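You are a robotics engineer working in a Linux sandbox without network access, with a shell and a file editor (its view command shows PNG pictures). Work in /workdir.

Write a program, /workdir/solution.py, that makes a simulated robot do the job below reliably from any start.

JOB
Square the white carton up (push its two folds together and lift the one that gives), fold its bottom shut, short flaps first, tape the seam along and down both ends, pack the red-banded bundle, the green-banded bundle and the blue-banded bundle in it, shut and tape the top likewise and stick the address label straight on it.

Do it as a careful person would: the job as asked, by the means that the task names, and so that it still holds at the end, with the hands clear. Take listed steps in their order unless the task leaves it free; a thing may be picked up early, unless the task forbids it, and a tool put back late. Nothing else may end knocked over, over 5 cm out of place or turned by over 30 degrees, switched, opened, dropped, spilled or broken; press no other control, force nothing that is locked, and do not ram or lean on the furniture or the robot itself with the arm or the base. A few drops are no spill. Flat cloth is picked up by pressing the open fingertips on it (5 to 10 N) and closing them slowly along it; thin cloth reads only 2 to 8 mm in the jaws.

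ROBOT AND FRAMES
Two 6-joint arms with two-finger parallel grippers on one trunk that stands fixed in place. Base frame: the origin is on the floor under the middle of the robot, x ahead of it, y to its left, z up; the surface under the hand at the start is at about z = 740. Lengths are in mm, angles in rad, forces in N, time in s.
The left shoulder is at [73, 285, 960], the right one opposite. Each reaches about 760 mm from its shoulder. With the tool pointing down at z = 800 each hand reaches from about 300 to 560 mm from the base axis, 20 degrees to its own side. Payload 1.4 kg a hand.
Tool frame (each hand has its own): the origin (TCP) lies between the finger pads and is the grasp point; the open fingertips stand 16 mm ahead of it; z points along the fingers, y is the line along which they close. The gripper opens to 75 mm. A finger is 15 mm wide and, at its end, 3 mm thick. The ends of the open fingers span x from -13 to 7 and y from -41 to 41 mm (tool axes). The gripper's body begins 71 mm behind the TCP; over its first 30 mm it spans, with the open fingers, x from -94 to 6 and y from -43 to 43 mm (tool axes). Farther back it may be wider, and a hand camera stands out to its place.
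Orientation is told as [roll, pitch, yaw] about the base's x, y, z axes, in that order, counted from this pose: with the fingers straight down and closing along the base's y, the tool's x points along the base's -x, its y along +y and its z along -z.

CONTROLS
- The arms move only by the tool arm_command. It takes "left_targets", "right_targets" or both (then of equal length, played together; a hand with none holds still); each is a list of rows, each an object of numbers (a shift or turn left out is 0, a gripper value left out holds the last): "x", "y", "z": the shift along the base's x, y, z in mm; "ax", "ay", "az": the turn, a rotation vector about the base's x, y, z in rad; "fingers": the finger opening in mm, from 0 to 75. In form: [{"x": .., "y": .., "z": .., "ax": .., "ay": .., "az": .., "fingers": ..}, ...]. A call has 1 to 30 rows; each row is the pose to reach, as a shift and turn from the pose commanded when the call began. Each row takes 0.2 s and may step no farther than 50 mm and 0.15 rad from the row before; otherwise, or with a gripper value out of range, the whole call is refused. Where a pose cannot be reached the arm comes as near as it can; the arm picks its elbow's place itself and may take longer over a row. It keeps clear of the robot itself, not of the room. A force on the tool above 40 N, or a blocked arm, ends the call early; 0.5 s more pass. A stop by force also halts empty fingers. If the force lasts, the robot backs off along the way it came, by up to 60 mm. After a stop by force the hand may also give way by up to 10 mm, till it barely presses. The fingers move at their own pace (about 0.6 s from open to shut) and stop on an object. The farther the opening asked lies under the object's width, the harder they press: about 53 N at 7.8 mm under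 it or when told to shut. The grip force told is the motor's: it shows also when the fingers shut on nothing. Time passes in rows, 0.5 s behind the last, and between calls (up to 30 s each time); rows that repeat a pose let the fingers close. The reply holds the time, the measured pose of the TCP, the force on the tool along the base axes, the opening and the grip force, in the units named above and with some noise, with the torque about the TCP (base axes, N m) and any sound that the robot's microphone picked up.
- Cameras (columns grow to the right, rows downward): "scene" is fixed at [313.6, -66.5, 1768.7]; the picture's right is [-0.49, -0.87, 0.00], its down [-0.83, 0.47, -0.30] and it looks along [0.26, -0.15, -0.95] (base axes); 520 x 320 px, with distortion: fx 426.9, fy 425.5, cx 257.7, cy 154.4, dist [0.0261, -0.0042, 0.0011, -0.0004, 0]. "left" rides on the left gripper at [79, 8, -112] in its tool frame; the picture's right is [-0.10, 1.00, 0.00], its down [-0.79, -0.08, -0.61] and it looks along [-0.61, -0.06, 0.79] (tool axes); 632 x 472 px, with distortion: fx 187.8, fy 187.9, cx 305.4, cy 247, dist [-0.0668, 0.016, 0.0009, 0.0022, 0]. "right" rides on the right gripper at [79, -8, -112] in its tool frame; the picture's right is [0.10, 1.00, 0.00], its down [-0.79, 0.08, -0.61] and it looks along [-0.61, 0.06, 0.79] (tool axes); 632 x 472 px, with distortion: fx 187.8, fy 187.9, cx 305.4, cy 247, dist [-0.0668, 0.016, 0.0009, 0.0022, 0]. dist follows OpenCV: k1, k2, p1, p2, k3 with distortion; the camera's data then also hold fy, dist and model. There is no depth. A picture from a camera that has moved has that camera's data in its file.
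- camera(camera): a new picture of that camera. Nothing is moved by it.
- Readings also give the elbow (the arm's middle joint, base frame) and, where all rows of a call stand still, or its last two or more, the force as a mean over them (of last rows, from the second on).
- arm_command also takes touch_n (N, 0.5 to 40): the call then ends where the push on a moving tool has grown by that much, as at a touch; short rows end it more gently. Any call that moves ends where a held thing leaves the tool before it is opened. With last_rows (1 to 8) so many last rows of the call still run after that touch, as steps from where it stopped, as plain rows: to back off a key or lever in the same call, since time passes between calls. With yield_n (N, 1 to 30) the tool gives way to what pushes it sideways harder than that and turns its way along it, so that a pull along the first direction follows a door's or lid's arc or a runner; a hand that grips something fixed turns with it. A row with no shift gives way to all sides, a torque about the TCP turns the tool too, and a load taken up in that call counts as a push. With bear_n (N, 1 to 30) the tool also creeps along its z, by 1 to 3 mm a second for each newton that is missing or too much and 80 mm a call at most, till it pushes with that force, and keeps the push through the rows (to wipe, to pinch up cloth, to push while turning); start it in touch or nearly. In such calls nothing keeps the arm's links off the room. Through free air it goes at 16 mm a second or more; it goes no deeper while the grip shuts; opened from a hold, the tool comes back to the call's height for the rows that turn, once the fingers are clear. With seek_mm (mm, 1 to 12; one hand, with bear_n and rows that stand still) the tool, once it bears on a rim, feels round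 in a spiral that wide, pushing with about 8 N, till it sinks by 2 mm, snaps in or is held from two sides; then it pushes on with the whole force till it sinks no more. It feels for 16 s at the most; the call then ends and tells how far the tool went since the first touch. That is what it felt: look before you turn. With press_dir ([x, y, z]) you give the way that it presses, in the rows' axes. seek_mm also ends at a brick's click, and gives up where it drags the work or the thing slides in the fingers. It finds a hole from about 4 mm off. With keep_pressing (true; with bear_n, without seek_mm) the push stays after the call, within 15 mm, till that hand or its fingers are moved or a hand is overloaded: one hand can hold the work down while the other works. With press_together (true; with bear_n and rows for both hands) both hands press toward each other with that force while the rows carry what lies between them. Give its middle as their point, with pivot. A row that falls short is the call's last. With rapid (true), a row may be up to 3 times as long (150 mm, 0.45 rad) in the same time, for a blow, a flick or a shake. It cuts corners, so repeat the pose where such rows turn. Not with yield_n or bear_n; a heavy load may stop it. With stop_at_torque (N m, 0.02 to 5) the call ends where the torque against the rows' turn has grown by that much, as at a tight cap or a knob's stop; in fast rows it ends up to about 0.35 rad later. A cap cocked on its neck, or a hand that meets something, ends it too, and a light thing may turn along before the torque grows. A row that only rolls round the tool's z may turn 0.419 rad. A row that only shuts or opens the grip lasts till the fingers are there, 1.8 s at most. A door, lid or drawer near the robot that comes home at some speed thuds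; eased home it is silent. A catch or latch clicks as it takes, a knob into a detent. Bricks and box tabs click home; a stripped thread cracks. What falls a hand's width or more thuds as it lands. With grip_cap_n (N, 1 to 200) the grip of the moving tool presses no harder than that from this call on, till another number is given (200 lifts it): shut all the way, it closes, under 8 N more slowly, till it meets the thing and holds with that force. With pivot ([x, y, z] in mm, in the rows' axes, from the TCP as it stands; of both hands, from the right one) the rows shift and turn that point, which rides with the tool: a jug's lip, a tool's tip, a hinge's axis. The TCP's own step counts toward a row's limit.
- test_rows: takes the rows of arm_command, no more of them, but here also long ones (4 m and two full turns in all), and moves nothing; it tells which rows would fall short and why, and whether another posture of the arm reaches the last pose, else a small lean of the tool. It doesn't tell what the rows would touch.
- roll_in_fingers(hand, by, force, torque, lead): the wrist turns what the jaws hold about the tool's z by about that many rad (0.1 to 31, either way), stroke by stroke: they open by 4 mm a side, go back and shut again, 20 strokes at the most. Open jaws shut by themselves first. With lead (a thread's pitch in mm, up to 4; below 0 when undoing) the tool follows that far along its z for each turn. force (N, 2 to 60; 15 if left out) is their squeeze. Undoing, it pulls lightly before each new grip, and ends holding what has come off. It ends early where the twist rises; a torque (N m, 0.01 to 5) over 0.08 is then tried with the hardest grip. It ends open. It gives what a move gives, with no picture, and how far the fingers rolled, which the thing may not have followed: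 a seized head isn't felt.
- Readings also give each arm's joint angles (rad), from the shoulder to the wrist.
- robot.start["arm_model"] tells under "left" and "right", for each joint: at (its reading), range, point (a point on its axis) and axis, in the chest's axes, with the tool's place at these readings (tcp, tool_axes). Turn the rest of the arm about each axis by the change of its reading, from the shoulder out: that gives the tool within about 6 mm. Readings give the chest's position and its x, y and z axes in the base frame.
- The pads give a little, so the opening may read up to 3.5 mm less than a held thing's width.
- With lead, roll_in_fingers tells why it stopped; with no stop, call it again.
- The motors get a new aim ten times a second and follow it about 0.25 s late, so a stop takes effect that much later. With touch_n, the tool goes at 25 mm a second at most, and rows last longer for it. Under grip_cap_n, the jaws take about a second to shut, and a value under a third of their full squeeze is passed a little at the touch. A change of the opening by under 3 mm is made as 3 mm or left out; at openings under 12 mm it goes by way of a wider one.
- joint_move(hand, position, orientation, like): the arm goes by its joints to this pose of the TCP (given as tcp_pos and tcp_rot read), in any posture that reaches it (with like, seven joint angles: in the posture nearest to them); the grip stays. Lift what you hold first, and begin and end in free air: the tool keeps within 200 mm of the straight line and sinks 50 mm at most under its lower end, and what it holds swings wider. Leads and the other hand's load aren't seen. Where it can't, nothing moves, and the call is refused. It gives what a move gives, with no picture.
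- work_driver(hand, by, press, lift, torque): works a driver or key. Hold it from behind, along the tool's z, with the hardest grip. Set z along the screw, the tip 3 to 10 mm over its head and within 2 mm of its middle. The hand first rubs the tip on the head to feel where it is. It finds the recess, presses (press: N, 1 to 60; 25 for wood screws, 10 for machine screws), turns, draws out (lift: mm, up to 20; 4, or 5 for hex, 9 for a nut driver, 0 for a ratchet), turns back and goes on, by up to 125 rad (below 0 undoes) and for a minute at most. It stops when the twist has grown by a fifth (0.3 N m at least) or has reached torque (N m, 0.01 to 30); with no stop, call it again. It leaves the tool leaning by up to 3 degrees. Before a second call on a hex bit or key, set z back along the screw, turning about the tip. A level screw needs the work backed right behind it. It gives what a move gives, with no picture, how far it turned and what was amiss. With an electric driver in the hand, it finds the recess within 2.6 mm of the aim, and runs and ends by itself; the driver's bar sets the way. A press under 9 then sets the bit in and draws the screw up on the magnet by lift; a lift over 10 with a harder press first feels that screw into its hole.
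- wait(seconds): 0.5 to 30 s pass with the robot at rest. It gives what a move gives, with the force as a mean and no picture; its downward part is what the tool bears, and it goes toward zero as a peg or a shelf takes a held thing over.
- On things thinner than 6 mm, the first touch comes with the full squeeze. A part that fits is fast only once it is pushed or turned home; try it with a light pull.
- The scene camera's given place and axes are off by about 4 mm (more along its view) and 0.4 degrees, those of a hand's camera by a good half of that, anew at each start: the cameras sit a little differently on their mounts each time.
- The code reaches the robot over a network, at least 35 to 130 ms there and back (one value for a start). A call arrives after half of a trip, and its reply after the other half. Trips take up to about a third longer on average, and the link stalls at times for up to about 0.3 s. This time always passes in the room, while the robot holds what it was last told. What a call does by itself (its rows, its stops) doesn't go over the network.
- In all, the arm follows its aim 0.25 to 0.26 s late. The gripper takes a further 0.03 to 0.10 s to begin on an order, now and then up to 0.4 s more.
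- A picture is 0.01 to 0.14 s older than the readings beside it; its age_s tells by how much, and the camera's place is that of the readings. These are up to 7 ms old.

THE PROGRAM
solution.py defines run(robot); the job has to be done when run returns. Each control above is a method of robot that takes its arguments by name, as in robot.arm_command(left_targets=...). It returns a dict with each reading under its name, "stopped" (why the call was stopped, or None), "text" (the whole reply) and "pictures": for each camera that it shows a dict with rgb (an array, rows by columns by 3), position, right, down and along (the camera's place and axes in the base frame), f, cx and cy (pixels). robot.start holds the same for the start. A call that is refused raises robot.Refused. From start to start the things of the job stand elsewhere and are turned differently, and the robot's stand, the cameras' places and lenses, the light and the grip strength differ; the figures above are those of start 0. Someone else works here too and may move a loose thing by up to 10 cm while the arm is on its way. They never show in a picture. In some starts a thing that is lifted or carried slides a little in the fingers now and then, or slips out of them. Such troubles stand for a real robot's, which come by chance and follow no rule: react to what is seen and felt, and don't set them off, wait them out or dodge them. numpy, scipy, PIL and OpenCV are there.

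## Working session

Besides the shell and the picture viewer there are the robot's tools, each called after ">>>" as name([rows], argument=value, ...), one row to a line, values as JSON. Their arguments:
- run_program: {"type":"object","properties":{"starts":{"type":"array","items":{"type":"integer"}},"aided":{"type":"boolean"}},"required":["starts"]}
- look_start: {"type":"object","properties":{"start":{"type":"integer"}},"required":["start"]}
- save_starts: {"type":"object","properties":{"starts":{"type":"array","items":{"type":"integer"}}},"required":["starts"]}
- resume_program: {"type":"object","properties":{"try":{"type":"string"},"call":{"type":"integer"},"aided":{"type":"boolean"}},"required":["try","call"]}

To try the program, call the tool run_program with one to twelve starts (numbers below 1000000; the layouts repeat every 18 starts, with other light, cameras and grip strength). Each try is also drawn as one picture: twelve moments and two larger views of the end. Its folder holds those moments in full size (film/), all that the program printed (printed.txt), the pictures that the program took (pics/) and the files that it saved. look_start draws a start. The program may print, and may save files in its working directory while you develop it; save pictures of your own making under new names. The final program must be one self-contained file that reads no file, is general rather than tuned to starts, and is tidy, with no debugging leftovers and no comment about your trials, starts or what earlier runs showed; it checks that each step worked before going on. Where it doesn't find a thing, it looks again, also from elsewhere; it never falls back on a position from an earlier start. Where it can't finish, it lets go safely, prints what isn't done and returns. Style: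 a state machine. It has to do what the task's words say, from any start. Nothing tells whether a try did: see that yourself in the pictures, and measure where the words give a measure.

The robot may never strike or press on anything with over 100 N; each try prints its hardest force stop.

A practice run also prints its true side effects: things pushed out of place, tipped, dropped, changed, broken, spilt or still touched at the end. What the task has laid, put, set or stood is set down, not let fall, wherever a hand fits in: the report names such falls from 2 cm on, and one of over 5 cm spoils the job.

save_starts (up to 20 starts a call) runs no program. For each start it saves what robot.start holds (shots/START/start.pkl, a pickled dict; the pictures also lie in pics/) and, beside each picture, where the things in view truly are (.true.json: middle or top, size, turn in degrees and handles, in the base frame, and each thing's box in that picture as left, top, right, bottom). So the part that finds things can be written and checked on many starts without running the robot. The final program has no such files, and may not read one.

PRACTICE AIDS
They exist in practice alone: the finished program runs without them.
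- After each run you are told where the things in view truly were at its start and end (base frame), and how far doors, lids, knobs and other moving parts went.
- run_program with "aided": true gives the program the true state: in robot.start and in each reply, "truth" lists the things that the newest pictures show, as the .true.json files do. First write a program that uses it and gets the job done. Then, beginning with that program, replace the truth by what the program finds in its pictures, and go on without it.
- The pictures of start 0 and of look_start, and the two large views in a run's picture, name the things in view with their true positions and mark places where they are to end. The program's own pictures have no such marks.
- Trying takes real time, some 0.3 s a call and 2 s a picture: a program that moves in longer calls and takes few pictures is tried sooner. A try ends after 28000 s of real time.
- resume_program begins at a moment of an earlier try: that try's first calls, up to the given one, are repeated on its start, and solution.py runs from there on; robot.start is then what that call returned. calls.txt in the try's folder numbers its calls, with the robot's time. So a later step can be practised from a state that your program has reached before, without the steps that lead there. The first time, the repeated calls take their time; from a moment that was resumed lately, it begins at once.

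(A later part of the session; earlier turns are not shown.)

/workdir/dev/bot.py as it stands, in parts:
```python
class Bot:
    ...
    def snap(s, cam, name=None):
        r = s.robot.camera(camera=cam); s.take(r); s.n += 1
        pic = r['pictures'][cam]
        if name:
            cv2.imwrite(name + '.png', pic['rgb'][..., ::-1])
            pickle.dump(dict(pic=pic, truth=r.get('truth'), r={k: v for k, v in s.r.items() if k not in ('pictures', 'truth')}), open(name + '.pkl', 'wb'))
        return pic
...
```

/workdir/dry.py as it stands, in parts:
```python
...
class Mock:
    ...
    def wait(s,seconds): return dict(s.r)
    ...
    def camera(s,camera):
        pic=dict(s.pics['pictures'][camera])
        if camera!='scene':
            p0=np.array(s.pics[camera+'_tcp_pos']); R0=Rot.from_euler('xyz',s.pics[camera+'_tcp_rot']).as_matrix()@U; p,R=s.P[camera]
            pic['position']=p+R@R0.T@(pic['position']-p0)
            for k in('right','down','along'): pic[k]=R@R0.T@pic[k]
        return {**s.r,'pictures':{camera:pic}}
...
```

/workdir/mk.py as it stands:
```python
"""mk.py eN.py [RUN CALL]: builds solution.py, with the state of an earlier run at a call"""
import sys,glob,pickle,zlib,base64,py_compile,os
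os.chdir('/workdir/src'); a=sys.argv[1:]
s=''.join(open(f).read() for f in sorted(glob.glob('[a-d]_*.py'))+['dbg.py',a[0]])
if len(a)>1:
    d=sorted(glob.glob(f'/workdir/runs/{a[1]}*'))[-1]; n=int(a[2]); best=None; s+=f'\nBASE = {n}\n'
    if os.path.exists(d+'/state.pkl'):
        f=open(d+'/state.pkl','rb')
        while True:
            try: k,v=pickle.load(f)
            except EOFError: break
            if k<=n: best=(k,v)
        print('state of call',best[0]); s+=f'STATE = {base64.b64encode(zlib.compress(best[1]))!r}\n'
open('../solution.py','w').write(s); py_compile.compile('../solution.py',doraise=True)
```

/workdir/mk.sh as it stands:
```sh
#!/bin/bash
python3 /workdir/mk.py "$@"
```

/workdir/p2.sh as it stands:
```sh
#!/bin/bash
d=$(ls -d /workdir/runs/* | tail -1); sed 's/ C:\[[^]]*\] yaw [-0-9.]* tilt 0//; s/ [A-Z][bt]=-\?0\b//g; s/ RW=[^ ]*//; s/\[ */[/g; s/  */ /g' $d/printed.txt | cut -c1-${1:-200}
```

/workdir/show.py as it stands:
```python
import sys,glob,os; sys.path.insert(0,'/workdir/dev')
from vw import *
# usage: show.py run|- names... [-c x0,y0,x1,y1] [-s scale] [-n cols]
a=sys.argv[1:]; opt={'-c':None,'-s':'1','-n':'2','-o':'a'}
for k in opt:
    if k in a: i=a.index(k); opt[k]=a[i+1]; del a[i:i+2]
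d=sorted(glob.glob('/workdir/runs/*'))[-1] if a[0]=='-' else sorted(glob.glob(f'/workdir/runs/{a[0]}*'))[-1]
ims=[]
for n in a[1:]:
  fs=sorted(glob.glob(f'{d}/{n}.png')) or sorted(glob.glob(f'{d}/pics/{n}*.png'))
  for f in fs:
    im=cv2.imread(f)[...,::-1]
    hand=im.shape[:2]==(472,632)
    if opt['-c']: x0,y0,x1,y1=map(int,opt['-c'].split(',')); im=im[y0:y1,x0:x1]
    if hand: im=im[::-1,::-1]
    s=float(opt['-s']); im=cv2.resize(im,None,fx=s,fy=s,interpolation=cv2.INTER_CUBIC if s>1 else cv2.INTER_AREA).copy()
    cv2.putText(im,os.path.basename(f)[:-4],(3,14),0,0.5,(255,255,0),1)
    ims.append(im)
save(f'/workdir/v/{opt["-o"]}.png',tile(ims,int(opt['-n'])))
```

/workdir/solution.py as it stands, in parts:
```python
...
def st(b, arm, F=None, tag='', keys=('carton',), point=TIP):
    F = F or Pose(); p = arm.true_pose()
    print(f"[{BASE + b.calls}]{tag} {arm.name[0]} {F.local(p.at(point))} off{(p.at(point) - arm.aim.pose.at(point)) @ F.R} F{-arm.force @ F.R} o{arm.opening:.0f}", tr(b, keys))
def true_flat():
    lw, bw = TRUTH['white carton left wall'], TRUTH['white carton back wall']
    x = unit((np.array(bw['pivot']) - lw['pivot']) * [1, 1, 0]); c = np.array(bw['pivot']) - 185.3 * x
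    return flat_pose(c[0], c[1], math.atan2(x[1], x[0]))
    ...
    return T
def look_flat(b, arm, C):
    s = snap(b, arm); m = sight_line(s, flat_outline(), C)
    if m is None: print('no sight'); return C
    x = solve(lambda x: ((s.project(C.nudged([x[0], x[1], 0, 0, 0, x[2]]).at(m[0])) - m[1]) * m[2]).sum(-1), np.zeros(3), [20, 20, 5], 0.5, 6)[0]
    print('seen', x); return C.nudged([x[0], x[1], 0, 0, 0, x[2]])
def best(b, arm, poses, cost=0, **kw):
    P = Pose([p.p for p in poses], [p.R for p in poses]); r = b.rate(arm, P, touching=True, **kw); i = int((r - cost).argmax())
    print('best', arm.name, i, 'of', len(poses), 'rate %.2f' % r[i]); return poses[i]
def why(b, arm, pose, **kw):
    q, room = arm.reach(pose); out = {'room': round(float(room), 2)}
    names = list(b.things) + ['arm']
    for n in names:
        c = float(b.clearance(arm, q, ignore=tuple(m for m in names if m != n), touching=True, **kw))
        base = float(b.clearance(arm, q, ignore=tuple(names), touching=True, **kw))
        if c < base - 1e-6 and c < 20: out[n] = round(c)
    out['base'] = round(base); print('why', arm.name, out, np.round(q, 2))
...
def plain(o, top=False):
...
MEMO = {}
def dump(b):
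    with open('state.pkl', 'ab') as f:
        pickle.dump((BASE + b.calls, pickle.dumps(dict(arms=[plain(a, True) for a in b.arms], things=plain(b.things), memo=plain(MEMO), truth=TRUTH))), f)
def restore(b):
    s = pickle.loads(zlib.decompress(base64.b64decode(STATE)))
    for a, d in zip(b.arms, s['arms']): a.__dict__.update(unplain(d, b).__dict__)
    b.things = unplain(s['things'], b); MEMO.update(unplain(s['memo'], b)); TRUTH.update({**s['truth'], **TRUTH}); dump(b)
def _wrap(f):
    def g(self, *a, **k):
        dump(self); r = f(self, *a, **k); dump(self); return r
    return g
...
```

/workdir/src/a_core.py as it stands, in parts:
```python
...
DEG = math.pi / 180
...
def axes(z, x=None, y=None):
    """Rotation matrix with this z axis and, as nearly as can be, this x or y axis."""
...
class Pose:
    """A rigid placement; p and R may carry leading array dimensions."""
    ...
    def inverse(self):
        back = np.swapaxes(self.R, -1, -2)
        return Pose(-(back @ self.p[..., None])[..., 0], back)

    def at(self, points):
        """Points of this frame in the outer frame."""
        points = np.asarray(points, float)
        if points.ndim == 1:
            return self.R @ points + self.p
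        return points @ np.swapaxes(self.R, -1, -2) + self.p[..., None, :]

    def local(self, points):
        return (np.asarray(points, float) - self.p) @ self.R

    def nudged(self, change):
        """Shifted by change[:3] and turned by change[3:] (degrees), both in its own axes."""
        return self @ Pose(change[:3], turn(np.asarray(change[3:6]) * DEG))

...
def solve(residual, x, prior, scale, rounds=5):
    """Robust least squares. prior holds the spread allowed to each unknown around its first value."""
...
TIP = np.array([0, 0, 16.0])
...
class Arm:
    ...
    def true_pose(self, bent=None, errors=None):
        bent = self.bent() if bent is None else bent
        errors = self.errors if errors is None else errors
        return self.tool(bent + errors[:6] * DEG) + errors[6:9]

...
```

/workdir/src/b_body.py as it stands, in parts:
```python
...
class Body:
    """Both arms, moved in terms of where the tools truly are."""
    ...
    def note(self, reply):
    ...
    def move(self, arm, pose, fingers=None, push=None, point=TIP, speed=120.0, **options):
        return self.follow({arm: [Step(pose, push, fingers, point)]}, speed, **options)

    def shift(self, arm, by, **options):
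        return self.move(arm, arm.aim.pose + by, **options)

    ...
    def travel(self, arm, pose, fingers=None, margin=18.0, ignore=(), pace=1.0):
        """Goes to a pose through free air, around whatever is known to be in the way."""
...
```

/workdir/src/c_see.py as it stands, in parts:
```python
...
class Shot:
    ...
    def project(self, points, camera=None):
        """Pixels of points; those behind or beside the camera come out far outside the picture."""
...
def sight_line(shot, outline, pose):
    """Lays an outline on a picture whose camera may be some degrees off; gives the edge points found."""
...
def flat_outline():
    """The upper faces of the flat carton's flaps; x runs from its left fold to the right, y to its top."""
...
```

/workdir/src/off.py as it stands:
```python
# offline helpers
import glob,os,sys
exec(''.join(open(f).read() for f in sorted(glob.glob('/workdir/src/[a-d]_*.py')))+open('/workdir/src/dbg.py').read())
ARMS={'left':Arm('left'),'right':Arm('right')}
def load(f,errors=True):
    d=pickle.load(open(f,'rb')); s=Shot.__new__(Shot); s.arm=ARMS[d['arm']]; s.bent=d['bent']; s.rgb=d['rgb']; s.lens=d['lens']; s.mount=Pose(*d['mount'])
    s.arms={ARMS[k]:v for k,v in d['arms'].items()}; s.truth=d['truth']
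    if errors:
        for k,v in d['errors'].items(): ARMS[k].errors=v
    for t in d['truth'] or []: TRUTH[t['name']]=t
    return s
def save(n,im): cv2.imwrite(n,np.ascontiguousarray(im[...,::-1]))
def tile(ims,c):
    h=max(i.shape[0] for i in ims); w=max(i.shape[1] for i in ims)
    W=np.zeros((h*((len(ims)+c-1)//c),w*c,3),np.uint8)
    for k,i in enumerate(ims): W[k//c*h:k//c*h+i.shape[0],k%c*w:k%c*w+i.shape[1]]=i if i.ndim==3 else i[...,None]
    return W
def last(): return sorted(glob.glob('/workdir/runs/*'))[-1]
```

```bash
cd /workdir; python3 - <<'EOF'
s=open('src/dbg.py').read()
s=s.replace("def dump(b):\n","def dump(b, after=True):\n    if after: b._kept = [plain(a, True) for a in b.arms]\n    arms = [plain(a, True) for a in b.arms]\n    for a, k in zip(arms, getattr(b, '_kept', arms)): a[2].update({n: k[2][n] for n in ('aim', 'sent', 'trim')})\n")
s=s.replace("dict(arms=[plain(a, True) for a in b.arms], things","dict(arms=arms, things").replace("dump(self); r = f(","dump(self, False); r = f(")
open('src/dbg.py','w').write(s)
s=open('mk.py').read()
s=s.replace("if k<=n: best=(k,v)","if k<=n and not (a[1]<'021' and best and best[0]==k==n and len(a)>3): best=(k,v)")
open('mk.py','w').write(s)
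EOF
./mk.sh e15.py 019 38 first;  python3 dry.py 019 8 2>&1 | cut -c1-100 | grep -v '^\['
```

```text
state of call 38
best left 0 of 4 rate 1.00
why left {'room': 0.93, 'base': 30} [ 1.   0.9  1.5  0.4  1.7 -1.1]
best right 5 of 8 rate 1.00
why right {'room': 0.65, 'base': 24} [-0.4  0.6  2.4  0.3  0.9  0.1]
                                                                                                    
```

>>> resume_program(try="019_start1", call=38, aided=true)

```text
start 1: the program ran to its end; ended at 108 s after 34 calls; force stops 0; side effects: order carton front bottom is still touched; order carton left bottom is still touched; picture: runs/021_start1/film.png
truly, at the start (base frame, mm): red-banded bundle middle [689.0, 39.0, 757.0], turned 144.0 degrees; white carton inside top [359.0, -190.0, 818.0], turned -107.0 degrees; green-banded bundle middle [497.0, -15.0, 757.0], turned 33.0 degrees; blue-banded bundle middle [592.0, -75.0, 757.0], turned -135.0 degrees; address label middle [763.0, -82.0, 815.0], turned -155.0 degrees; white carton left bottom flap middle [331.0, -145.0, 748.0], turned to 0.0 degrees (shut 90.0, open 0.0); white carton front bottom flap middle [317.0, -177.0, 742.0], turned to 0.0 degrees (shut 90.0, open 0.0); white carton left wall middle [412.0, -169.0, 748.0], turned to 2.0 degrees (shut 90.0, open 0.0); white carton back bottom flap middle [274.0, -321.0, 751.0], turned to 0.0 degrees (shut 90.0, open 0.0); white carton back wall middle [359.0, -346.0, 751.0], turned to 178.0 degrees (shut 90.0, open 0.0); white carton left top flap middle [494.0, -193.0, 748.0], turned to 0.0 degrees (shut 90.0, open 0.0); white carton front top flap middle [487.0, -228.0, 742.0], turned to 0.0 degrees (shut 90.0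, open 0.0); white carton back top flap middle [444.0, -372.0, 751.0], turned to 0.0 degrees (shut 90.0, open 0.0); red tape gun middle [199.0, -571.0, 769.0], turned -15.0 degrees; carton leaflet middle [647.0, -493.0, 873.0], turned -129.0 degrees
truly, at the end (base frame, mm): red-banded bundle middle [705.0, 57.0, 757.0], turned 146.0 degrees; white carton inside top [473.0, -82.0, 819.0], turned -119.0 degrees; green-banded bundle middle [547.0, 78.0, 757.0], turned 51.0 degrees; blue-banded bundle middle [656.0, -5.0, 757.0], turned -119.0 degrees; address label middle [763.0, -82.0, 815.0], turned -155.0 degrees; white carton front bottom flap middle [434.0, -60.0, 742.0], turned to -0.1 degrees (shut 90.0, open 0.0); white carton left bottom flap middle [455.0, -32.0, 748.0], turned to 0.5 degrees (shut 90.0, open 0.0); white carton back bottom flap middle [361.0, -191.0, 751.0], turned to 0.0 degrees (shut 90.0, open 0.0); white carton left wall middle [529.0, -73.0, 748.0], turned to 2.0 degrees (shut 90.0, open 0.0); white carton back wall middle [439.0, -235.0, 751.0], turned to 178.0 degrees (shut 90.0, open 0.0); white carton front top flap middle [589.0, -147.0, 742.0], turned to 0.1 degrees (shut 90.0, open 0.0); white carton left top flap middle [603.0, -114.0, 748.0], turned to 0.1 degrees (shut 90.0, open 0.0); white carton back top flap middle [517.0, -278.0, 751.0], turned to 0.2 degrees (shut 90.0, open 0.0); red tape gun middle [199.0, -571.0, 769.0], turned -15.0 degrees; label feeder middle [774.0, -106.0, 777.0], turned -155.0 degrees; carton leaflet middle [647.0, -493.0, 873.0], turned -129.0 degrees
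truly, parts that move: white carton left bottom flap turns from 90 (shut) to 0 (open) degrees: 0 at the start, 0 to 0.5 on the way, 0.5 at the end; white carton front bottom flap turns from 90 (shut) to 0 (open) degrees: 0 at the start, -0.1 to 0 on the way, -0.1 at the end; white carton left wall turns from 90 (shut) to 0 (open) degrees: 2 at the start, 2 to 2 on the way, 2 at the end; white carton back bottom flap turns from 90 (shut) to 0 (open) degrees: 0 at the start, 0 to 0.2 on the way, 0 at the end; white carton back wall turns from 90 (shut) to 0 (open) degrees: 178 at the start, 178 to 178 on the way, 178 at the end; white carton left top flap turns from 90 (shut) to 0 (open) degrees: 0 at the start, 0 to 0.1 on the way, 0.1 at the end; white carton front top flap turns from 90 (shut) to 0 (open) degrees: 0 at the start, 0 to 0.1 on the way, 0.1 at the end; white carton back top flap turns from 90 (shut) to 0 (open) degrees: 0 at the start, 0 to 0.2 on the way, 0.2 at the end
```

```bash
cd /workdir; ./p2.sh; python3 show.py - l1 l515 l560 r0 r15 r60 -n 3 -s 0.7
```

```text
best left 0 of 4 rate 1.00
why left {'room': 0.93, 'base': 30} [1. 0.9 1.5 0.4 1.7 -1.1]
[43]down l [-49. -133.2 5.9] off[-1. -0.2 -0.6] F[0.9 0.6 -0.7] o0 BW=178@[385,-330,749] LW=2@[492,-138,749]
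[44]in l [-49.9 -128.7 5.9] off[-1.9 -2.7 -0.6] F[1.3 4.7 -0.9] o0 BW=178@[385,-330,749] LW=2@[492,-138,749]
[45]pin l [-49.3 -127.8 4.1] off[-1.3 -1.8 0.6] F[-0.1 3.5 -4.6] o0 BW=178@[385,-330,749] LW=2@[492,-138,749]
[46]pin l [-48.4 -127.4 5. ] off[-0.4 -1.4 1.5] F[0.8 1.6 -12.9] o0 BW=178@[385,-331,749] LW=2@[492,-138,749]
best right 5 of 8 rate 1.00
why right {'room': 0.66, 'base': 24} [-0.4 0.6 2.4 0.3 0.9 0.1]
[51] r [193.6 -106.8 1.2] off[2.6 3.2 2.5] F[-1.1 0.1 -3.6] o0 BW=178@[385,-331,749] LW=2@[492,-138,749]
[52] r [178.7 -109.2 5.1] off[-5.3 0.8 5.4] F[-1.2 3.4 -0.6] o0 BW=178@[385,-331,749] LW=2@[492,-138,749]
[54]3 r [174.8 -107. 18.6] off[-9. 3. 9.8] F[-1.1 -1.1 2.9] o0 BW=178@[385,-331,749] LW=2@[492,-138,749]
[55]6 r [173.5 -106.6 25.1] off[-9.6 3.4 9.2] F[-1.3 -0.1 1.5] o0 BW=178@[385,-331,749] LW=2@[492,-138,749]
[56]10 r [171.7 -105.7 35. ] off[-10. 4.3 9.6] F[-0.8 -1.4 1. ] o0 BW=178@[385,-331,749] LW=2@[492,-138,749]
[57]15 r [169.4 -106.8 44.5] off[-9.5 3.2 7.5] F[-0.4 -0.1 2.1] o0 BW=178@[385,-331,749] LW=2@[492,-138,749]
[60]25 r [161.7 -108.4 65.6] off[-8.1 1.6 6.4] F[0.2 1.3 2.7] o0 BW=178@[385,-331,749] LW=2@[492,-138,749]
[61]40 r [140.8 -107.8 94.6] off[-7.9 2.2 5.9] F[-1.1 -0.1 1.3] o0 BW=178@[385,-331,749] LW=2@[492,-138,749]
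[62]60 r [101.9 -106.5 127.3] off[-6.6 3.5 4.8] F[0.5 2.2 1.3] o0 BW=178@[385,-331,749] LW=2@[492,-138,749]
[65]75 r [67.2 -107.1 145.1] off[-4.9 2.9 7.6] F[-1.5 1.1 0.8] o0 BW=178@[385,-331,749] LW=2@[492,-138,749]
[66]90 r [31.6 -103.9 148. ] off[-1.4 6.1 5.3] F[-2.4 2.1 0.3] o0 BW=178@[385,-331,749] LW=2@[492,-138,749]
[69]back r [60. -105.2 142.6] off[2. 4.8 -0.1] F[0.3 -1.6 0.2] o0 BW=178@[386,-331,749] LW=2@[492,-138,749]
[70]back r [82.9 -106.4 142.5] off[-0.1 3.6 -0.2] F[1.3 -1. 0.1] o0 BW=178@[386,-331,749] LW=2@[492,-138,749]
[71]back r [109.5 -106.4 143.3] off[1.5 3.6 0.6] F[1. -1.5 -0.2] o0 BW=178@[386,-331,749] LW=2@[492,-138,749]
[72]wait r [109.6 -106.6 143.2] off[1.6 3.4 0.5] F[0.1 -1.1 -0.7] o0 BW=178@[386,-331,749] LW=2@[492,-138,749]
 
```

View /workdir/v/a.png

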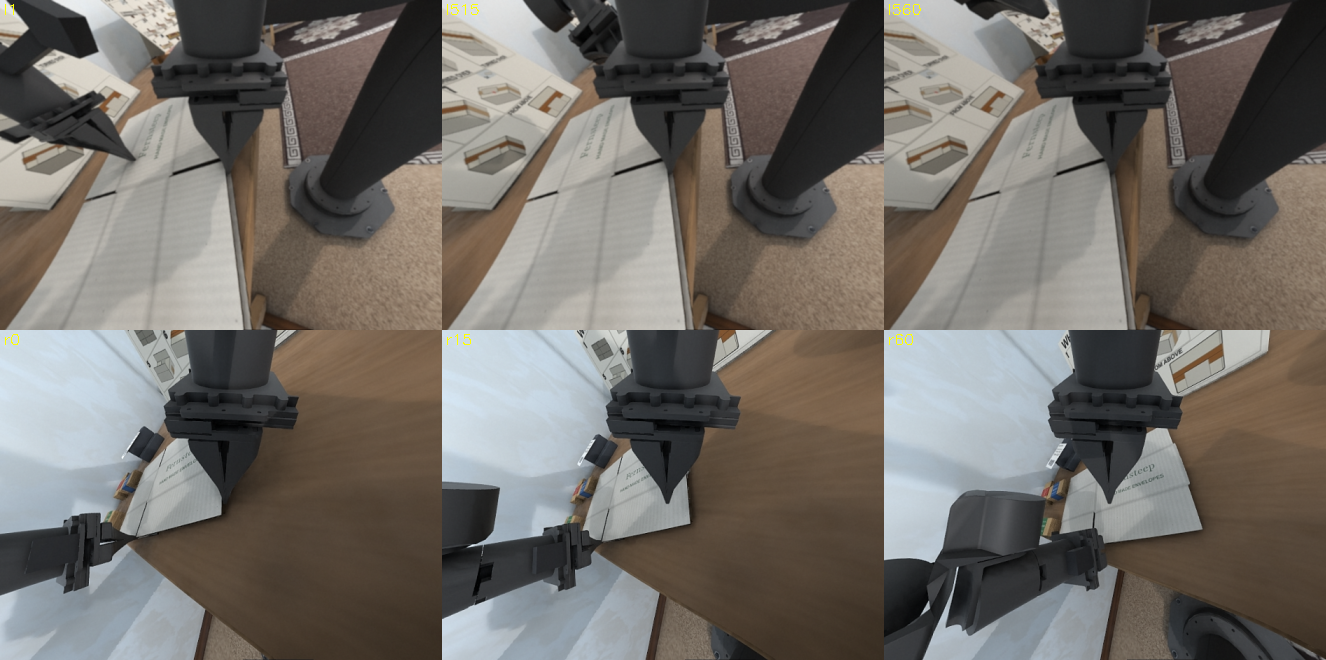

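```bash
cd /workdir; cat > an/t5.py <<'EOF'
exec(open('/workdir/src/off.py').read())
ims=[]
for f in ('021_start1/r0','021_start1/r15','018_start1/r0'):
    s=load(f'/workdir/runs/{f}.pkl'); C=true_flat(); O=flat_outline()
    m=sight_line(s,O,C); cam=s.camera()
    if m is not None:
        x=solve(lambda x:((s.project(C.at(m[0]),cam.nudged(x))-m[1])*m[2]).sum(-1),np.zeros(6),[15]*3+[3]*3,.4,6)[0]
        T=s.arm.true_pose(s.bent); tip=T.at(TIP); tip2=cam.nudged(x).at(cam.local(tip)); print(f,x,C.local(tip),C.local(tip2))
    else: print(f,'none')
    im=cv2.resize(s.rgb,None,fx=4,fy=4,interpolation=cv2.INTER_CUBIC)
    for p in s.project(C.at(O.points)): cv2.circle(im,tuple(int(v) for v in p*4+1.5),1,(255,0,0),-1)
    T=s.arm.true_pose(s.bent)
    for p in s.project(T.at([[a,c,16] for a in(-7.5,7.5) for c in(-3,3)])): cv2.circle(im,tuple(int(v) for v in p*4+1.5),2,(0,255,0),-1)
    ims.append(im[560:1200,1050:1650][::-1,::-1])
save('/workdir/v/a.png',tile(ims[:2],2))
EOF
python3 an/t5.py
```

```text
021_start1/r0 [-3.6 -0.1 -0.7 -0.6 -0.1  0.4] [ 178.7 -109.2    5.1] [ 182.5 -108.2    3.9]
021_start1/r15 [-3.5  0.3 -1.4 -0.6 -0.1  0.5] [ 169.4 -106.8   44.5] [ 173.4 -105.9   43.9]
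018_start1/r0 [-5.2  0.7 -2.1 -0.7 -0.1  0.4] [180.1 -25.2   5.1] [186.2 -23.9   4.5]
```

View /workdir/v/a.png

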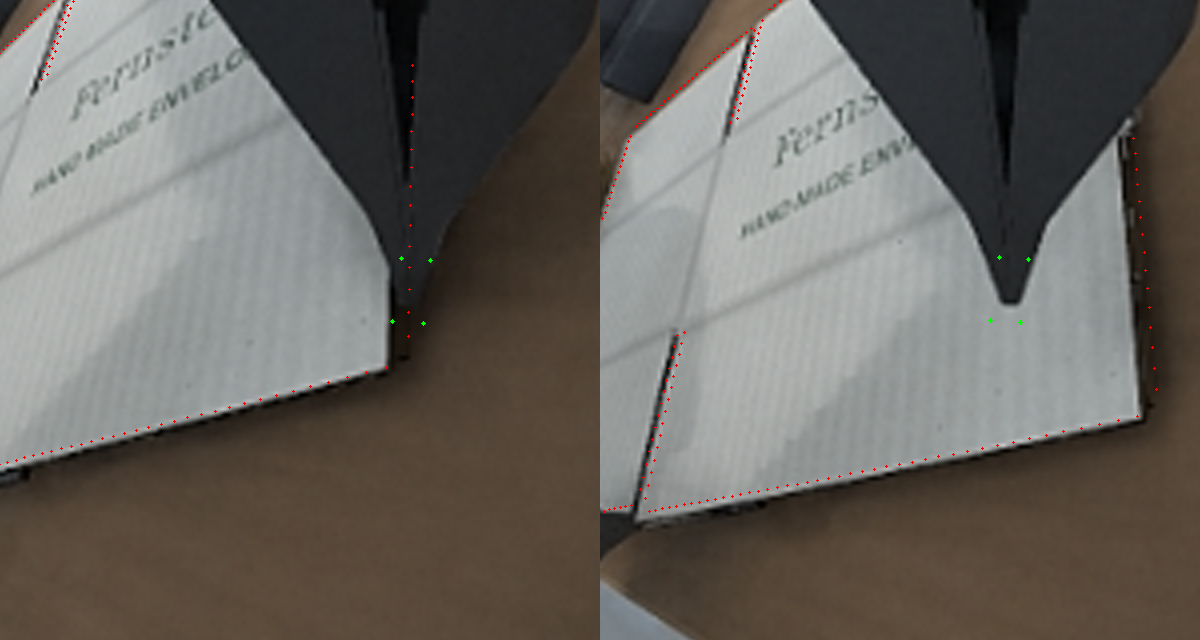

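```bash
cd /workdir; python3 - <<'EOF'
s=open('src/dbg.py').read()
a=s.index("def look_flat"); b=s.index("def best")
s=s[:a]+'''def look_flat(b, arm, C, name=None):
    s = snap(b, arm, name); m = sight_line(s, flat_outline(), C)
    if m is None: print('no sight'); return C
    x = solve(lambda x: ((s.project(C.nudged(x).at(m[0])) - m[1]) * m[2]).sum(-1), np.zeros(6), [20, 20, 1.5, .3, .3, 5], 0.5, 6)[0]
    print('seen', x); return C.nudged(x)
'''+s[b:]
open('src/dbg.py','w').write(s)
EOF
cat > src/e16.py <<'EOF'
def run(robot):
    b = Body(robot); restore(b); L, R = b.left, b.right
    C0, PR = MEMO['C'], MEMO['PR']
    b.shift(R, 8 * Z); C = look_flat(b, R, C0); PR = C @ C0.inverse() @ PR; x = C.R[:, 0]; MEMO.update(CR=C, PR=PR)
    b.move(R, PR + 7 * x + -1 * Z, speed=20); st(b, R, C)
    b.move(R, PR + -1 * Z + -2 * x, push=-4 * x, speed=20); st(b, R, C); snap(b, R, 'r0')
    for th in (2, 4, 7, 10, 15, 25, 40, 60, 75, 90):
        a = th * DEG; d = x * math.cos(a) + Z * math.sin(a); n = Z * math.cos(a) - x * math.sin(a)
        b.move(R, PR + 149 * d + -151 * x + -min(th, 40) / 4 * Z, push=-4 * d * max(0, 1 - th / 70) + 1.5 * n, speed=40); st(b, R, C, th)
        if th in (15, 60, 90): snap(b, L, f'l5{th}'); snap(b, R, f'r{th}')
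    for k in range(3):
        b.shift(R, 25 * x, speed=40); st(b, R, C, 'back')
    b.note(robot.wait(seconds=10)); st(b, R, C, 'wait'); print(' ' * 2500)
EOF
./mk.sh e16.py 021 51;  python3 dry.py 021 13 2>&1 | cut -c1-100 | grep -v '^\['
```

```text
state of call 51
no sight
                                                                                                    
```

>>> resume_program(try="021_start1", call=51, aided=true)

```text
start 1: the program ran to its end; ended at 111 s after 25 calls; force stops 0; side effects: order carton front bottom is still touched; order carton left bottom is still touched; picture: runs/022_start1/film.png
truly, at the start (base frame, mm): red-banded bundle middle [689.0, 39.0, 757.0], turned 144.0 degrees; white carton inside top [359.0, -190.0, 818.0], turned -107.0 degrees; green-banded bundle middle [497.0, -15.0, 757.0], turned 33.0 degrees; blue-banded bundle middle [592.0, -75.0, 757.0], turned -135.0 degrees; address label middle [763.0, -82.0, 815.0], turned -155.0 degrees; white carton left bottom flap middle [331.0, -145.0, 748.0], turned to 0.0 degrees (shut 90.0, open 0.0); white carton front bottom flap middle [317.0, -177.0, 742.0], turned to 0.0 degrees (shut 90.0, open 0.0); white carton left wall middle [412.0, -169.0, 748.0], turned to 2.0 degrees (shut 90.0, open 0.0); white carton back bottom flap middle [274.0, -321.0, 751.0], turned to 0.0 degrees (shut 90.0, open 0.0); white carton back wall middle [359.0, -346.0, 751.0], turned to 178.0 degrees (shut 90.0, open 0.0); white carton left top flap middle [494.0, -193.0, 748.0], turned to 0.0 degrees (shut 90.0, open 0.0); white carton front top flap middle [487.0, -228.0, 742.0], turned to 0.0 degrees (shut 90.0, open 0.0); white carton back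 top flap middle [444.0, -372.0, 751.0], turned to 0.0 degrees (shut 90.0, open 0.0); red tape gun middle [199.0, -571.0, 769.0], turned -15.0 degrees; carton leaflet middle [647.0, -493.0, 873.0], turned -129.0 degrees
truly, at the end (base frame, mm): red-banded bundle middle [705.0, 57.0, 757.0], turned 146.0 degrees; white carton inside top [473.0, -82.0, 819.0], turned -119.0 degrees; green-banded bundle middle [547.0, 78.0, 757.0], turned 51.0 degrees; blue-banded bundle middle [656.0, -5.0, 757.0], turned -119.0 degrees; address label middle [763.0, -82.0, 815.0], turned -155.0 degrees; white carton front bottom flap middle [434.0, -60.0, 742.0], turned to -0.1 degrees (shut 90.0, open 0.0); white carton left bottom flap middle [455.0, -31.0, 748.0], turned to 0.4 degrees (shut 90.0, open 0.0); white carton back bottom flap middle [362.0, -191.0, 751.0], turned to 0.3 degrees (shut 90.0, open 0.0); white carton left wall middle [529.0, -73.0, 748.0], turned to 2.0 degrees (shut 90.0, open 0.0); white carton back wall middle [439.0, -234.0, 751.0], turned to 178.0 degrees (shut 90.0, open 0.0); white carton front top flap middle [590.0, -146.0, 742.0], turned to 0.1 degrees (shut 90.0, open 0.0); white carton left top flap middle [603.0, -114.0, 748.0], turned to 0.1 degrees (shut 90.0, open 0.0); white carton back top flap middle [517.0, -278.0, 751.0], turned to 0.2 degrees (shut 90.0, open 0.0); red tape gun middle [199.0, -571.0, 769.0], turned -15.0 degrees; label feeder middle [774.0, -106.0, 777.0], turned -155.0 degrees; carton leaflet middle [647.0, -493.0, 873.0], turned -129.0 degrees
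truly, parts that move: white carton left bottom flap turns from 90 (shut) to 0 (open) degrees: 0 at the start, 0 to 0.5 on the way, 0.4 at the end; white carton front bottom flap turns from 90 (shut) to 0 (open) degrees: 0 at the start, -0.1 to 0 on the way, -0.1 at the end; white carton left wall turns from 90 (shut) to 0 (open) degrees: 2 at the start, 2 to 2 on the way, 2 at the end; white carton back bottom flap turns from 90 (shut) to 0 (open) degrees: 0 at the start, 0 to 0.3 on the way, 0.3 at the end; white carton back wall turns from 90 (shut) to 0 (open) degrees: 178 at the start, 178 to 178 on the way, 178 at the end; white carton left top flap turns from 90 (shut) to 0 (open) degrees: 0 at the start, 0 to 0.1 on the way, 0.1 at the end; white carton front top flap turns from 90 (shut) to 0 (open) degrees: 0 at the start, 0 to 0.1 on the way, 0.1 at the end; white carton back top flap turns from 90 (shut) to 0 (open) degrees: 0 at the start, 0 to 0.2 on the way, 0.2 at the end
```

```bash
cd /workdir; ./p2.sh; python3 show.py - l515 l560 l590 r15 r60 r90 -n 3 -s 0.7
```

```text
seen [-5.1 -2.5 -0.1 -0.2 -0.2 0.6]
[54] r [195. -106.6 1.1] off[4. 3.4 0.4] F[-1.1 2.2 -1.3] o0 BW=178@[385,-331,749] LW=2@[492,-138,749]
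[55] r [182.3 -106.9 4.1] off[0.3 3.1 3.4] F[-6.1 -0.2 -1.2] o0 BW=178@[385,-331,749] LW=2@[492,-138,749]
[57]2 r [182.5 -107.8 8.8] off[0.6 2.2 2.4] F[-4.7 0.2 1.7] o0 BW=178@[385,-330,749] LW=2@[492,-138,749]
[58]4 r [174.4 -108.2 16.8] off[-7.3 1.8 5.7] F[-0.3 -0.3 1.7] o0 BW=178@[385,-330,749] LW=2@[492,-138,749]
[59]7 r [172.6 -107.8 24. ] off[-8.3 2.3 5.9] F[0.3 3.1 -0.2] o0 BW=178@[385,-330,749] LW=2@[492,-138,749]
[60]10 r [171.2 -107.7 31.4] off[-8.6 2.4 6.3] F[-0.7 -3.5 2.6] o0 BW=178@[385,-330,749] LW=2@[492,-138,749]
[61]15 r [169.7 -106.8 42.5] off[-7.3 3.3 6. ] F[-0.3 0.4 1.6] o0 BW=178@[385,-331,749] LW=2@[492,-138,749]
[64]25 r [161.9 -107.2 63.8] off[-6.3 2.9 5.4] F[-1. -3.3 3.1] o0 BW=178@[386,-331,749] LW=2@[492,-138,749]
[65]40 r [142.8 -106.7 91.4] off[-4.6 3.6 4. ] F[-0.1 -0.9 1.4] o0 BW=178@[386,-331,749] LW=2@[492,-138,749]
[66]60 r [105.8 -106.1 123.8] off[-2. 4.3 3. ] F[-0.6 -2. 1.7] o0 BW=178@[386,-331,749] LW=2@[492,-138,749]
[69]75 r [68.9 -109.7 139. ] off[-3.1 0.8 3.4] F[-0.3 -0.6 1.1] o0 BW=178@[386,-331,749] LW=2@[492,-138,749]
[70]90 r [36.4 -102.9 143.6] off[3. 7.5 2.9] F[-1.2 3.7 0.9] o0 BW=178@[386,-331,749] LW=2@[492,-138,749]
[73]back r [60.2 -107.5 140.4] off[1.9 3. -0.3] F[-1.3 1.2 1.2] o0 BW=178@[386,-331,749] LW=2@[492,-138,749]
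[74]back r [85.8 -105.7 140.9] off[2.4 4.7 0.2] F[1.5 -1.3 -0.5] o0 BW=178@[386,-331,749] LW=2@[492,-138,749]
[75]back r [110.3 -105.3 139.9] off[1.9 5.1 -0.8] F[-0.3 -1.8 0.5] o0 BW=178@[386,-331,749] LW=2@[492,-138,749]
[76]wait r [110.4 -105.5 139.9] off[2.1 4.9 -0.8] F[0. -0.9 0.4] o0 BW=178@[386,-331,749] LW=2@[493,-138,749]
 
```

View /workdir/v/a.png

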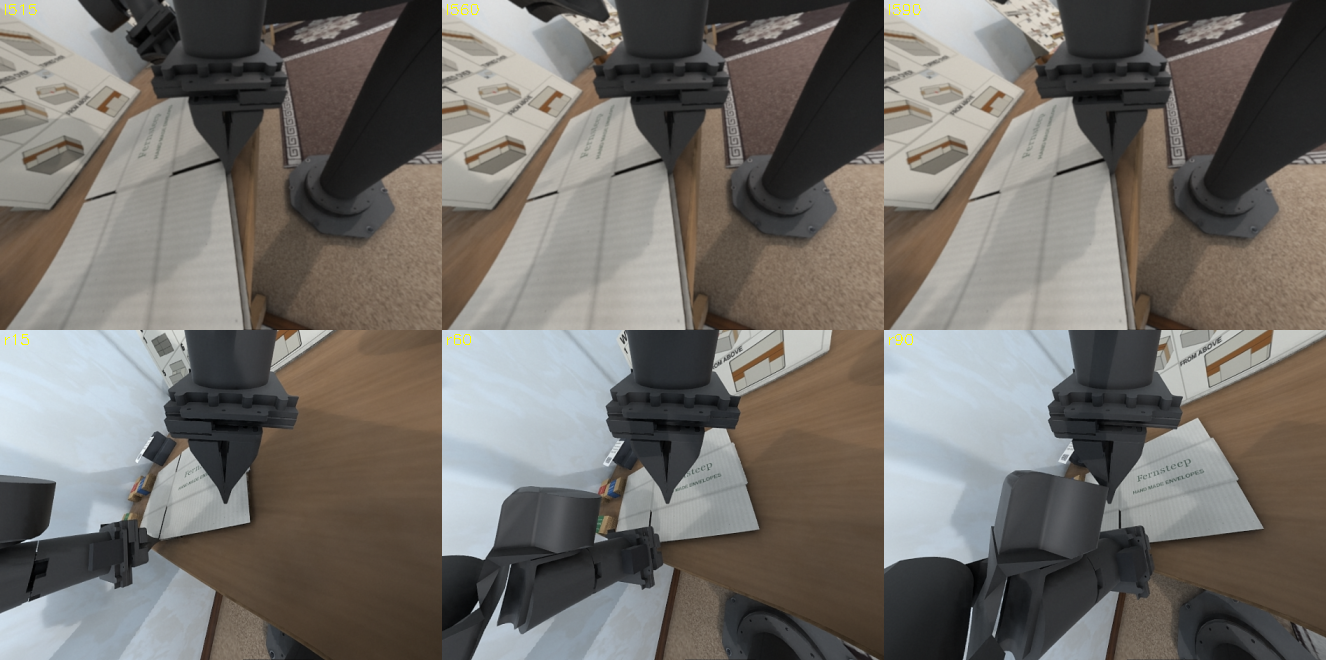

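```bash
cd /workdir; cat > src/e17.py <<'EOF'
def finger_pose(F, tip, z, y, opening):
    R = F.R @ axes(np.array(z, float), y=np.array(y, float)); low = np.array([0, opening / 2, 16.0]) * [1, -np.sign(R[2, 1]), 1]
    return Pose(F.at(tip) - R @ low, R), low
def run(robot):
    b = Body(robot); restore(b); L, R = b.left, b.right
    C0 = MEMO['C']; t = math.tan(56 * DEG); x = C0.R[:, 0]
    c = [finger_pose(C0, (183, -108, 2.5), (-t, l, -1), sg * Z, 24) for sg in (1, -1) for l in (0, -.2, .2, -.4)]
    PR = best(b, R, [p for p, _ in c], np.array([0, .1, .1, .2] * 2), opening=24, ignore=('carton',)); why(b, R, PR, opening=24); low = [l for p, l in c if p is PR][0]
    b.shift(R, 30 * Z + 15 * x); b.travel(R, PR + 16 * x + 20 * Z, 24)
    C = look_flat(b, R, C0); PR = C @ C0.inverse() @ PR; x = C.R[:, 0]; MEMO.update(CR=C, PR=PR, low=low)
    b.move(R, PR + 7 * x + 1 * Z, speed=30); b.move(R, PR + 6 * x + -1 * Z, push=-1 * Z, point=low, speed=20); st(b, R, C, point=low)
    b.move(R, PR + -1 * Z + -7 * x, push=-3 * x - .7 * Z, point=low, speed=20); st(b, R, C, point=low); snap(b, R, 'r0')
    for th, up in ((1, 1), (2, 2), (3, 3), (4, 4), (7, 4), (10, 4), (15, 4), (25, 4), (40, 3), (60, 3), (75, 3), (90, 2)):
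        a = th * DEG; d = x * math.cos(a) + Z * math.sin(a); n = Z * math.cos(a) - x * math.sin(a)
        b.move(R, PR + 143 * d + -150 * x, push=-3 * d * max(0, 1 - th / 70) + up * n, point=low, speed=40); st(b, R, C, th, point=low)
        if th in (7, 40, 90): snap(b, L, f'l{th}'); snap(b, R, f'r{th}')
    for k in range(3):
        b.shift(R, 25 * x, speed=40); st(b, R, C, 'back')
    b.note(robot.wait(seconds=10)); st(b, R, C, 'wait'); print(' ' * 2500)
EOF
./mk.sh e17.py 021 51;  python3 dry.py 021 13 2>&1 | cut -c1-100 | grep -v '^\['
```

```text
state of call 51
best right 3 of 8 rate 0.92
why right {'room': 0.57, 'shelf': 18, 'base': 20} [-0.5  0.8  2.2  0.6  0.6 -0.5]
no sight
                                                                                                    
```

>>> resume_program(try="021_start1", call=51, aided=true)

```text
start 1: the program ran to its end; ended at 118 s after 29 calls; force stops 0; side effects: none; picture: runs/023_start1/film.png
truly, at the start (base frame, mm): red-banded bundle middle [689.0, 39.0, 757.0], turned 144.0 degrees; white carton inside top [359.0, -190.0, 818.0], turned -107.0 degrees; green-banded bundle middle [497.0, -15.0, 757.0], turned 33.0 degrees; blue-banded bundle middle [592.0, -75.0, 757.0], turned -135.0 degrees; address label middle [763.0, -82.0, 815.0], turned -155.0 degrees; white carton left bottom flap middle [331.0, -145.0, 748.0], turned to 0.0 degrees (shut 90.0, open 0.0); white carton front bottom flap middle [317.0, -177.0, 742.0], turned to 0.0 degrees (shut 90.0, open 0.0); white carton left wall middle [412.0, -169.0, 748.0], turned to 2.0 degrees (shut 90.0, open 0.0); white carton back bottom flap middle [274.0, -321.0, 751.0], turned to 0.0 degrees (shut 90.0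, open 0.0); white carton back wall middle [359.0, -346.0, 751.0], turned to 178.0 degrees (shut 90.0, open 0.0); white carton left top flap middle [494.0, -193.0, 748.0], turned to 0.0 degrees (shut 90.0, open 0.0); white carton front top flap middle [487.0, -228.0, 742.0], turned to 0.0 degrees (shut 90.0, open 0.0); white carton back top flap middle [444.0, -372.0, 751.0], turned to 0.0 degrees (shut 90.0, open 0.0); red tape gun middle [199.0, -571.0, 769.0], turned -15.0 degrees; carton leaflet middle [647.0, -493.0, 873.0], turned -129.0 degrees
truly, at the end (base frame, mm): white carton middle [528.0, -80.0, 766.0], turned -117.0 degrees; red-banded bundle middle [708.0, 65.0, 757.0], turned 150.0 degrees; white carton inside top [484.0, -66.0, 841.0], turned -117.0 degrees; green-banded bundle middle [554.0, 92.0, 757.0], turned 56.0 degrees; blue-banded bundle middle [661.0, 4.0, 757.0], turned -119.0 degrees; address label middle [763.0, -82.0, 815.0], turned -155.0 degrees; white carton front bottom flap middle [449.0, -39.0, 765.0], turned to 0.2 degrees (shut 90.0, open 0.0); white carton left bottom flap middle [469.0, -10.0, 775.0], turned to -0.1 degrees (shut 90.0, open 0.0); white carton back bottom flap middle [380.0, -172.0, 757.0], turned to -0.2 degrees (shut 90.0, open 0.0); white carton right bottom flap middle [368.0, -204.0, 747.0], turned to 0.5 degrees (shut 90.0, open 0.0); white carton left wall middle [544.0, -50.0, 776.0], turned to 2.0 degrees (shut 90.0, open 0.0); white carton back wall middle [459.0, -213.0, 758.0], turned to 178.0 degrees (shut 90.0, open 0.0); white carton right wall middle [443.0, -244.0, 748.0], turned to 2.0 degrees (shut 90.0, open 0.0); white carton front top flap middle [607.0, -121.0, 767.0], turned to 0.2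 degrees (shut 90.0, open 0.0); white carton right top flap middle [519.0, -283.0, 749.0], turned to 0.2 degrees (shut 90.0, open 0.0); white carton left top flap middle [619.0, -89.0, 777.0], turned to 0.2 degrees (shut 90.0, open 0.0)
truly, parts that move: white carton left bottom flap turns from 90 (shut) to 0 (open) degrees: 0 at the start, -0.3 to 0.5 on the way, -0.1 at the end; white carton front bottom flap turns from 90 (shut) to 0 (open) degrees: 0 at the start, -1.3 to 0.2 on the way, 0.2 at the end; white carton left wall turns from 90 (shut) to 0 (open) degrees: 2 at the start, 2 to 2.7 on the way, 2 at the end; white carton back bottom flap turns from 90 (shut) to 0 (open) degrees: 0 at the start, -0.2 to 1.6 on the way, -0.2 at the end; white carton back wall turns from 90 (shut) to 0 (open) degrees: 178 at the start, 177.3 to 178 on the way, 178 at the end; white carton left top flap turns from 90 (shut) to 0 (open) degrees: 0 at the start, 0 to 0.2 on the way, 0.2 at the end; white carton front top flap turns from 90 (shut) to 0 (open) degrees: 0 at the start, 0 to 0.2 on the way, 0.2 at the end; white carton back top flap turns from 90 (shut) to 0 (open) degrees: 0 at the start, 0 to 0.3 on the way, 0.2 at the end
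```

```bash
cd /workdir; ./p2.sh; python3 show.py - l7 l40 l90 r0 r7 r40 -n 3 -s 0.7
```

```text
best right 3 of 8 rate 0.92
why right {'room': 0.57, 'shelf': 18, 'base': 20} [-0.5 0.8 2.2 0.6 0.6 -0.5]
SHORT 53 right row 6 (row 6: the arm would meet the robot's body; short by 7.0 mm and 0.052 rad)
seen [-5.8 -1.7 -0.8 -0.1 -0. 0.6]
[56] r [190.6 -109.7 2.6] off[1.6 -1.7 1.1] F[-0.1 0.5 -2.1] o24 BW=178@[385,-331,749] LW=2@[492,-138,749]
[57] r [179. -108.1 2.5] off[3. -0.1 1. ] F[-6.3 -2.8 -3.8] o24 BW=178@[385,-331,750] LW=2@[492,-138,750]
[59]1 r [178.3 -107.8 3.3] off[2.3 0.2 -1.7] F[-7. -2.7 4. ] o24 BW=178@[386,-330,750] LW=2@[492,-138,750]
[60]2 r [178.2 -107.4 3.3] off[2.3 0.6 -4.2] F[-2.9 -0.1 4.5] o24 BW=178@[386,-330,751] LW=2@[493,-138,751]
[61]3 r [177.7 -106.2 4.6] off[1.9 1.8 -5.4] F[-4.7 -1.8 6.6] o25 BW=177@[387,-330,754] Bb=1 LW=3@[493,-137,753]
[62]4 r [177.5 -104.6 7.4] off[1.9 3.5 -5. ] F[-3.5 -0.4 7.2] o25 BW=177@[389,-330,758] Bb=1 LW=3@[494,-137,756] Rb=-1
[63]7 r [176.7 -101.5 13.7] off[1.8 6.5 -6.2] F[-4. -3.2 9.3] o25 BW=177@[392,-330,769] Bb=1 LW=3@[495,-135,764] Rb=-1
[66]10 r [176.9 -101.1 19.6] off[3.1 6.9 -7.7] F[-3.9 -2.1 9.2] o25 BW=177@[392,-329,780] Bb=1 C:[514, -100, 760] yaw -118.0 tilt 8 LW=3@[495,-134,771] Rb=-1
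[67]15 r [174.9 -97.4 28.6] off[3.8 10.7 -10.9] F[-4.3 -3.4 8.3] o25 BW=177@[396,-327,796] Bb=2 C:[515, -97, 771] yaw -117.0 tilt 12 LW=3@[496,-131,782] Rb=-1
[68]25 r [170.9 -92.2 48.7] off[8.2 15.9 -14.3] F[-5.2 0.3 6.1] o25 BW=178@[402,-320,827] Bb=2 C:[516, -90, 789] yaw -116.0 tilt 19 Fb=-1 LW=2@[497,-124,801] Rb=-1
[69]40 r [159.8 -92.1 73.2] off[17.2 16.1 -21.2] F[-1.1 0.4 2.4] o24 BW=178@[404,-303,864] Bb=2 C:[517, -75, 807] yaw -116.0 tilt 26 LW=2@[497,-108,822] Rb=-1
[72]60 r [120.6 -99.7 107.1] off[16. 8.6 -19.3] F[0.5 -0.5 0.2] o24 BW=178@[409,-310,744] C:[528, -80, 766] yaw -117.0 tilt 6 LW=2@[509,-116,769]
[73]75 r [84.5 -99.7 121. ] off[14.5 8.6 -19.6] F[-1.3 -2. 0.6] o24 BW=178@[409,-310,744] C:[528, -80, 766] yaw -117.0 tilt 6 LW=2@[509,-116,769]
[74]90 r [50.6 -98.4 122.4] off[17.5 9.8 -23.1] F[-0.3 -3.7 0.2] o24 BW=178@[409,-310,744] C:[528, -80, 766] yaw -117.0 tilt 6 LW=2@[509,-116,769]
[77]back r [72. -99.9 127.2] off[20.3 10.1 -28.3] F[1.2 -0.9 0.3] o24 BW=178@[409,-310,744] C:[528, -80, 766] yaw -117.0 tilt 6 LW=2@[509,-116,769]
[78]back r [96. -100.1 125.5] off[19.3 9.9 -30. ] F[0.4 -0.6 0.7] o24 BW=178@[409,-310,744] C:[528, -80, 766] yaw -117.0 tilt 6 LW=2@[509,-116,769]
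[79]back r [121.3 -99.9 126.9] off[19.6 10. -28.7] F[-0.5 -1.9 0.2] o24 BW=178@[409,-310,744] C:[528, -80, 766] yaw -117.0 tilt 6 LW=2@[509,-116,769]
[80]wait r [121.4 -100. 126.8] off[19.6 10. -28.8] F[-0.2 -1.3 -0.3] o24 BW=178@[409,-310,744] C:[528, -80, 766] yaw -117.0 tilt 6 LW=2@[509,-116,769]
 
```

View /workdir/v/a.png

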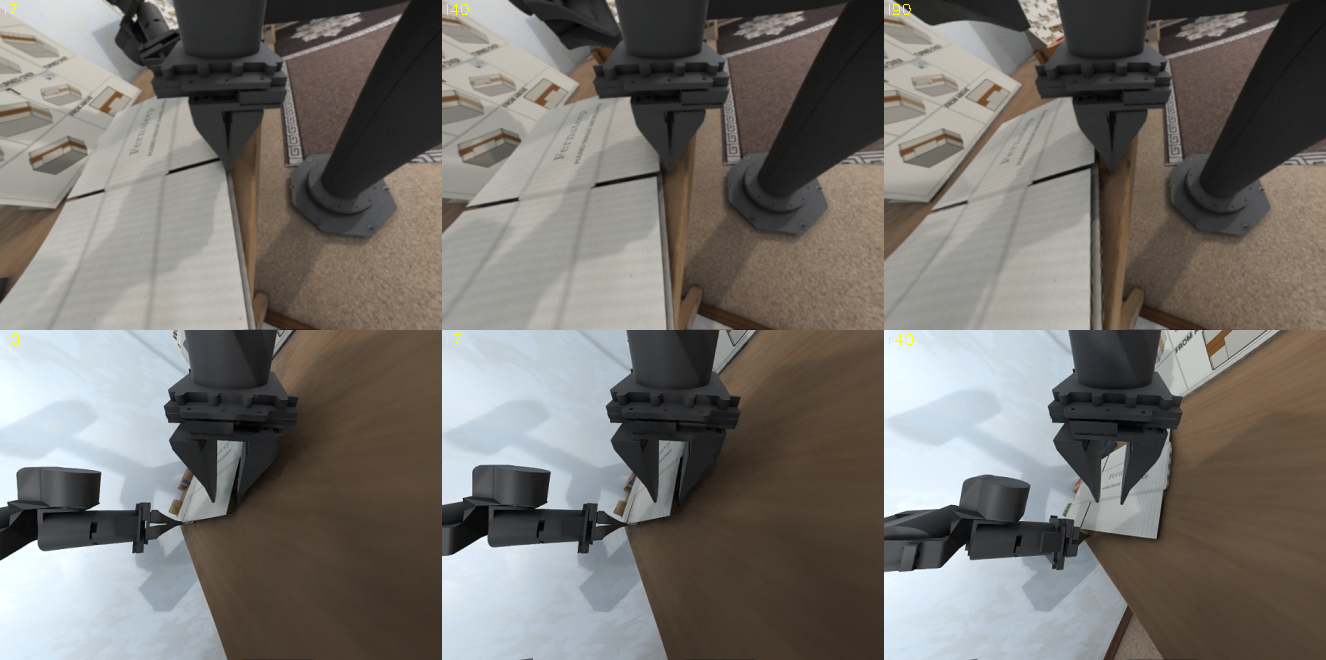

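```bash
cd /workdir; python3 show.py - r0 r7 -c 240,130,420,290 -s 3.4 -o a; python3 show.py - l7 l40 -c 220,110,420,330 -s 2.5 -o b; python3 - <<'EOF'
import cv2,numpy as np
a=cv2.imread('/workdir/v/a.png'); b=cv2.imread('/workdir/v/b.png'); w=max(a.shape[1],b.shape[1])
cv2.imwrite('/workdir/v/a.png',np.vstack([np.pad(i,((0,0),(0,w-i.shape[1]),(0,0))) for i in (a,b)]))
EOF
```

```text
(no output)
```

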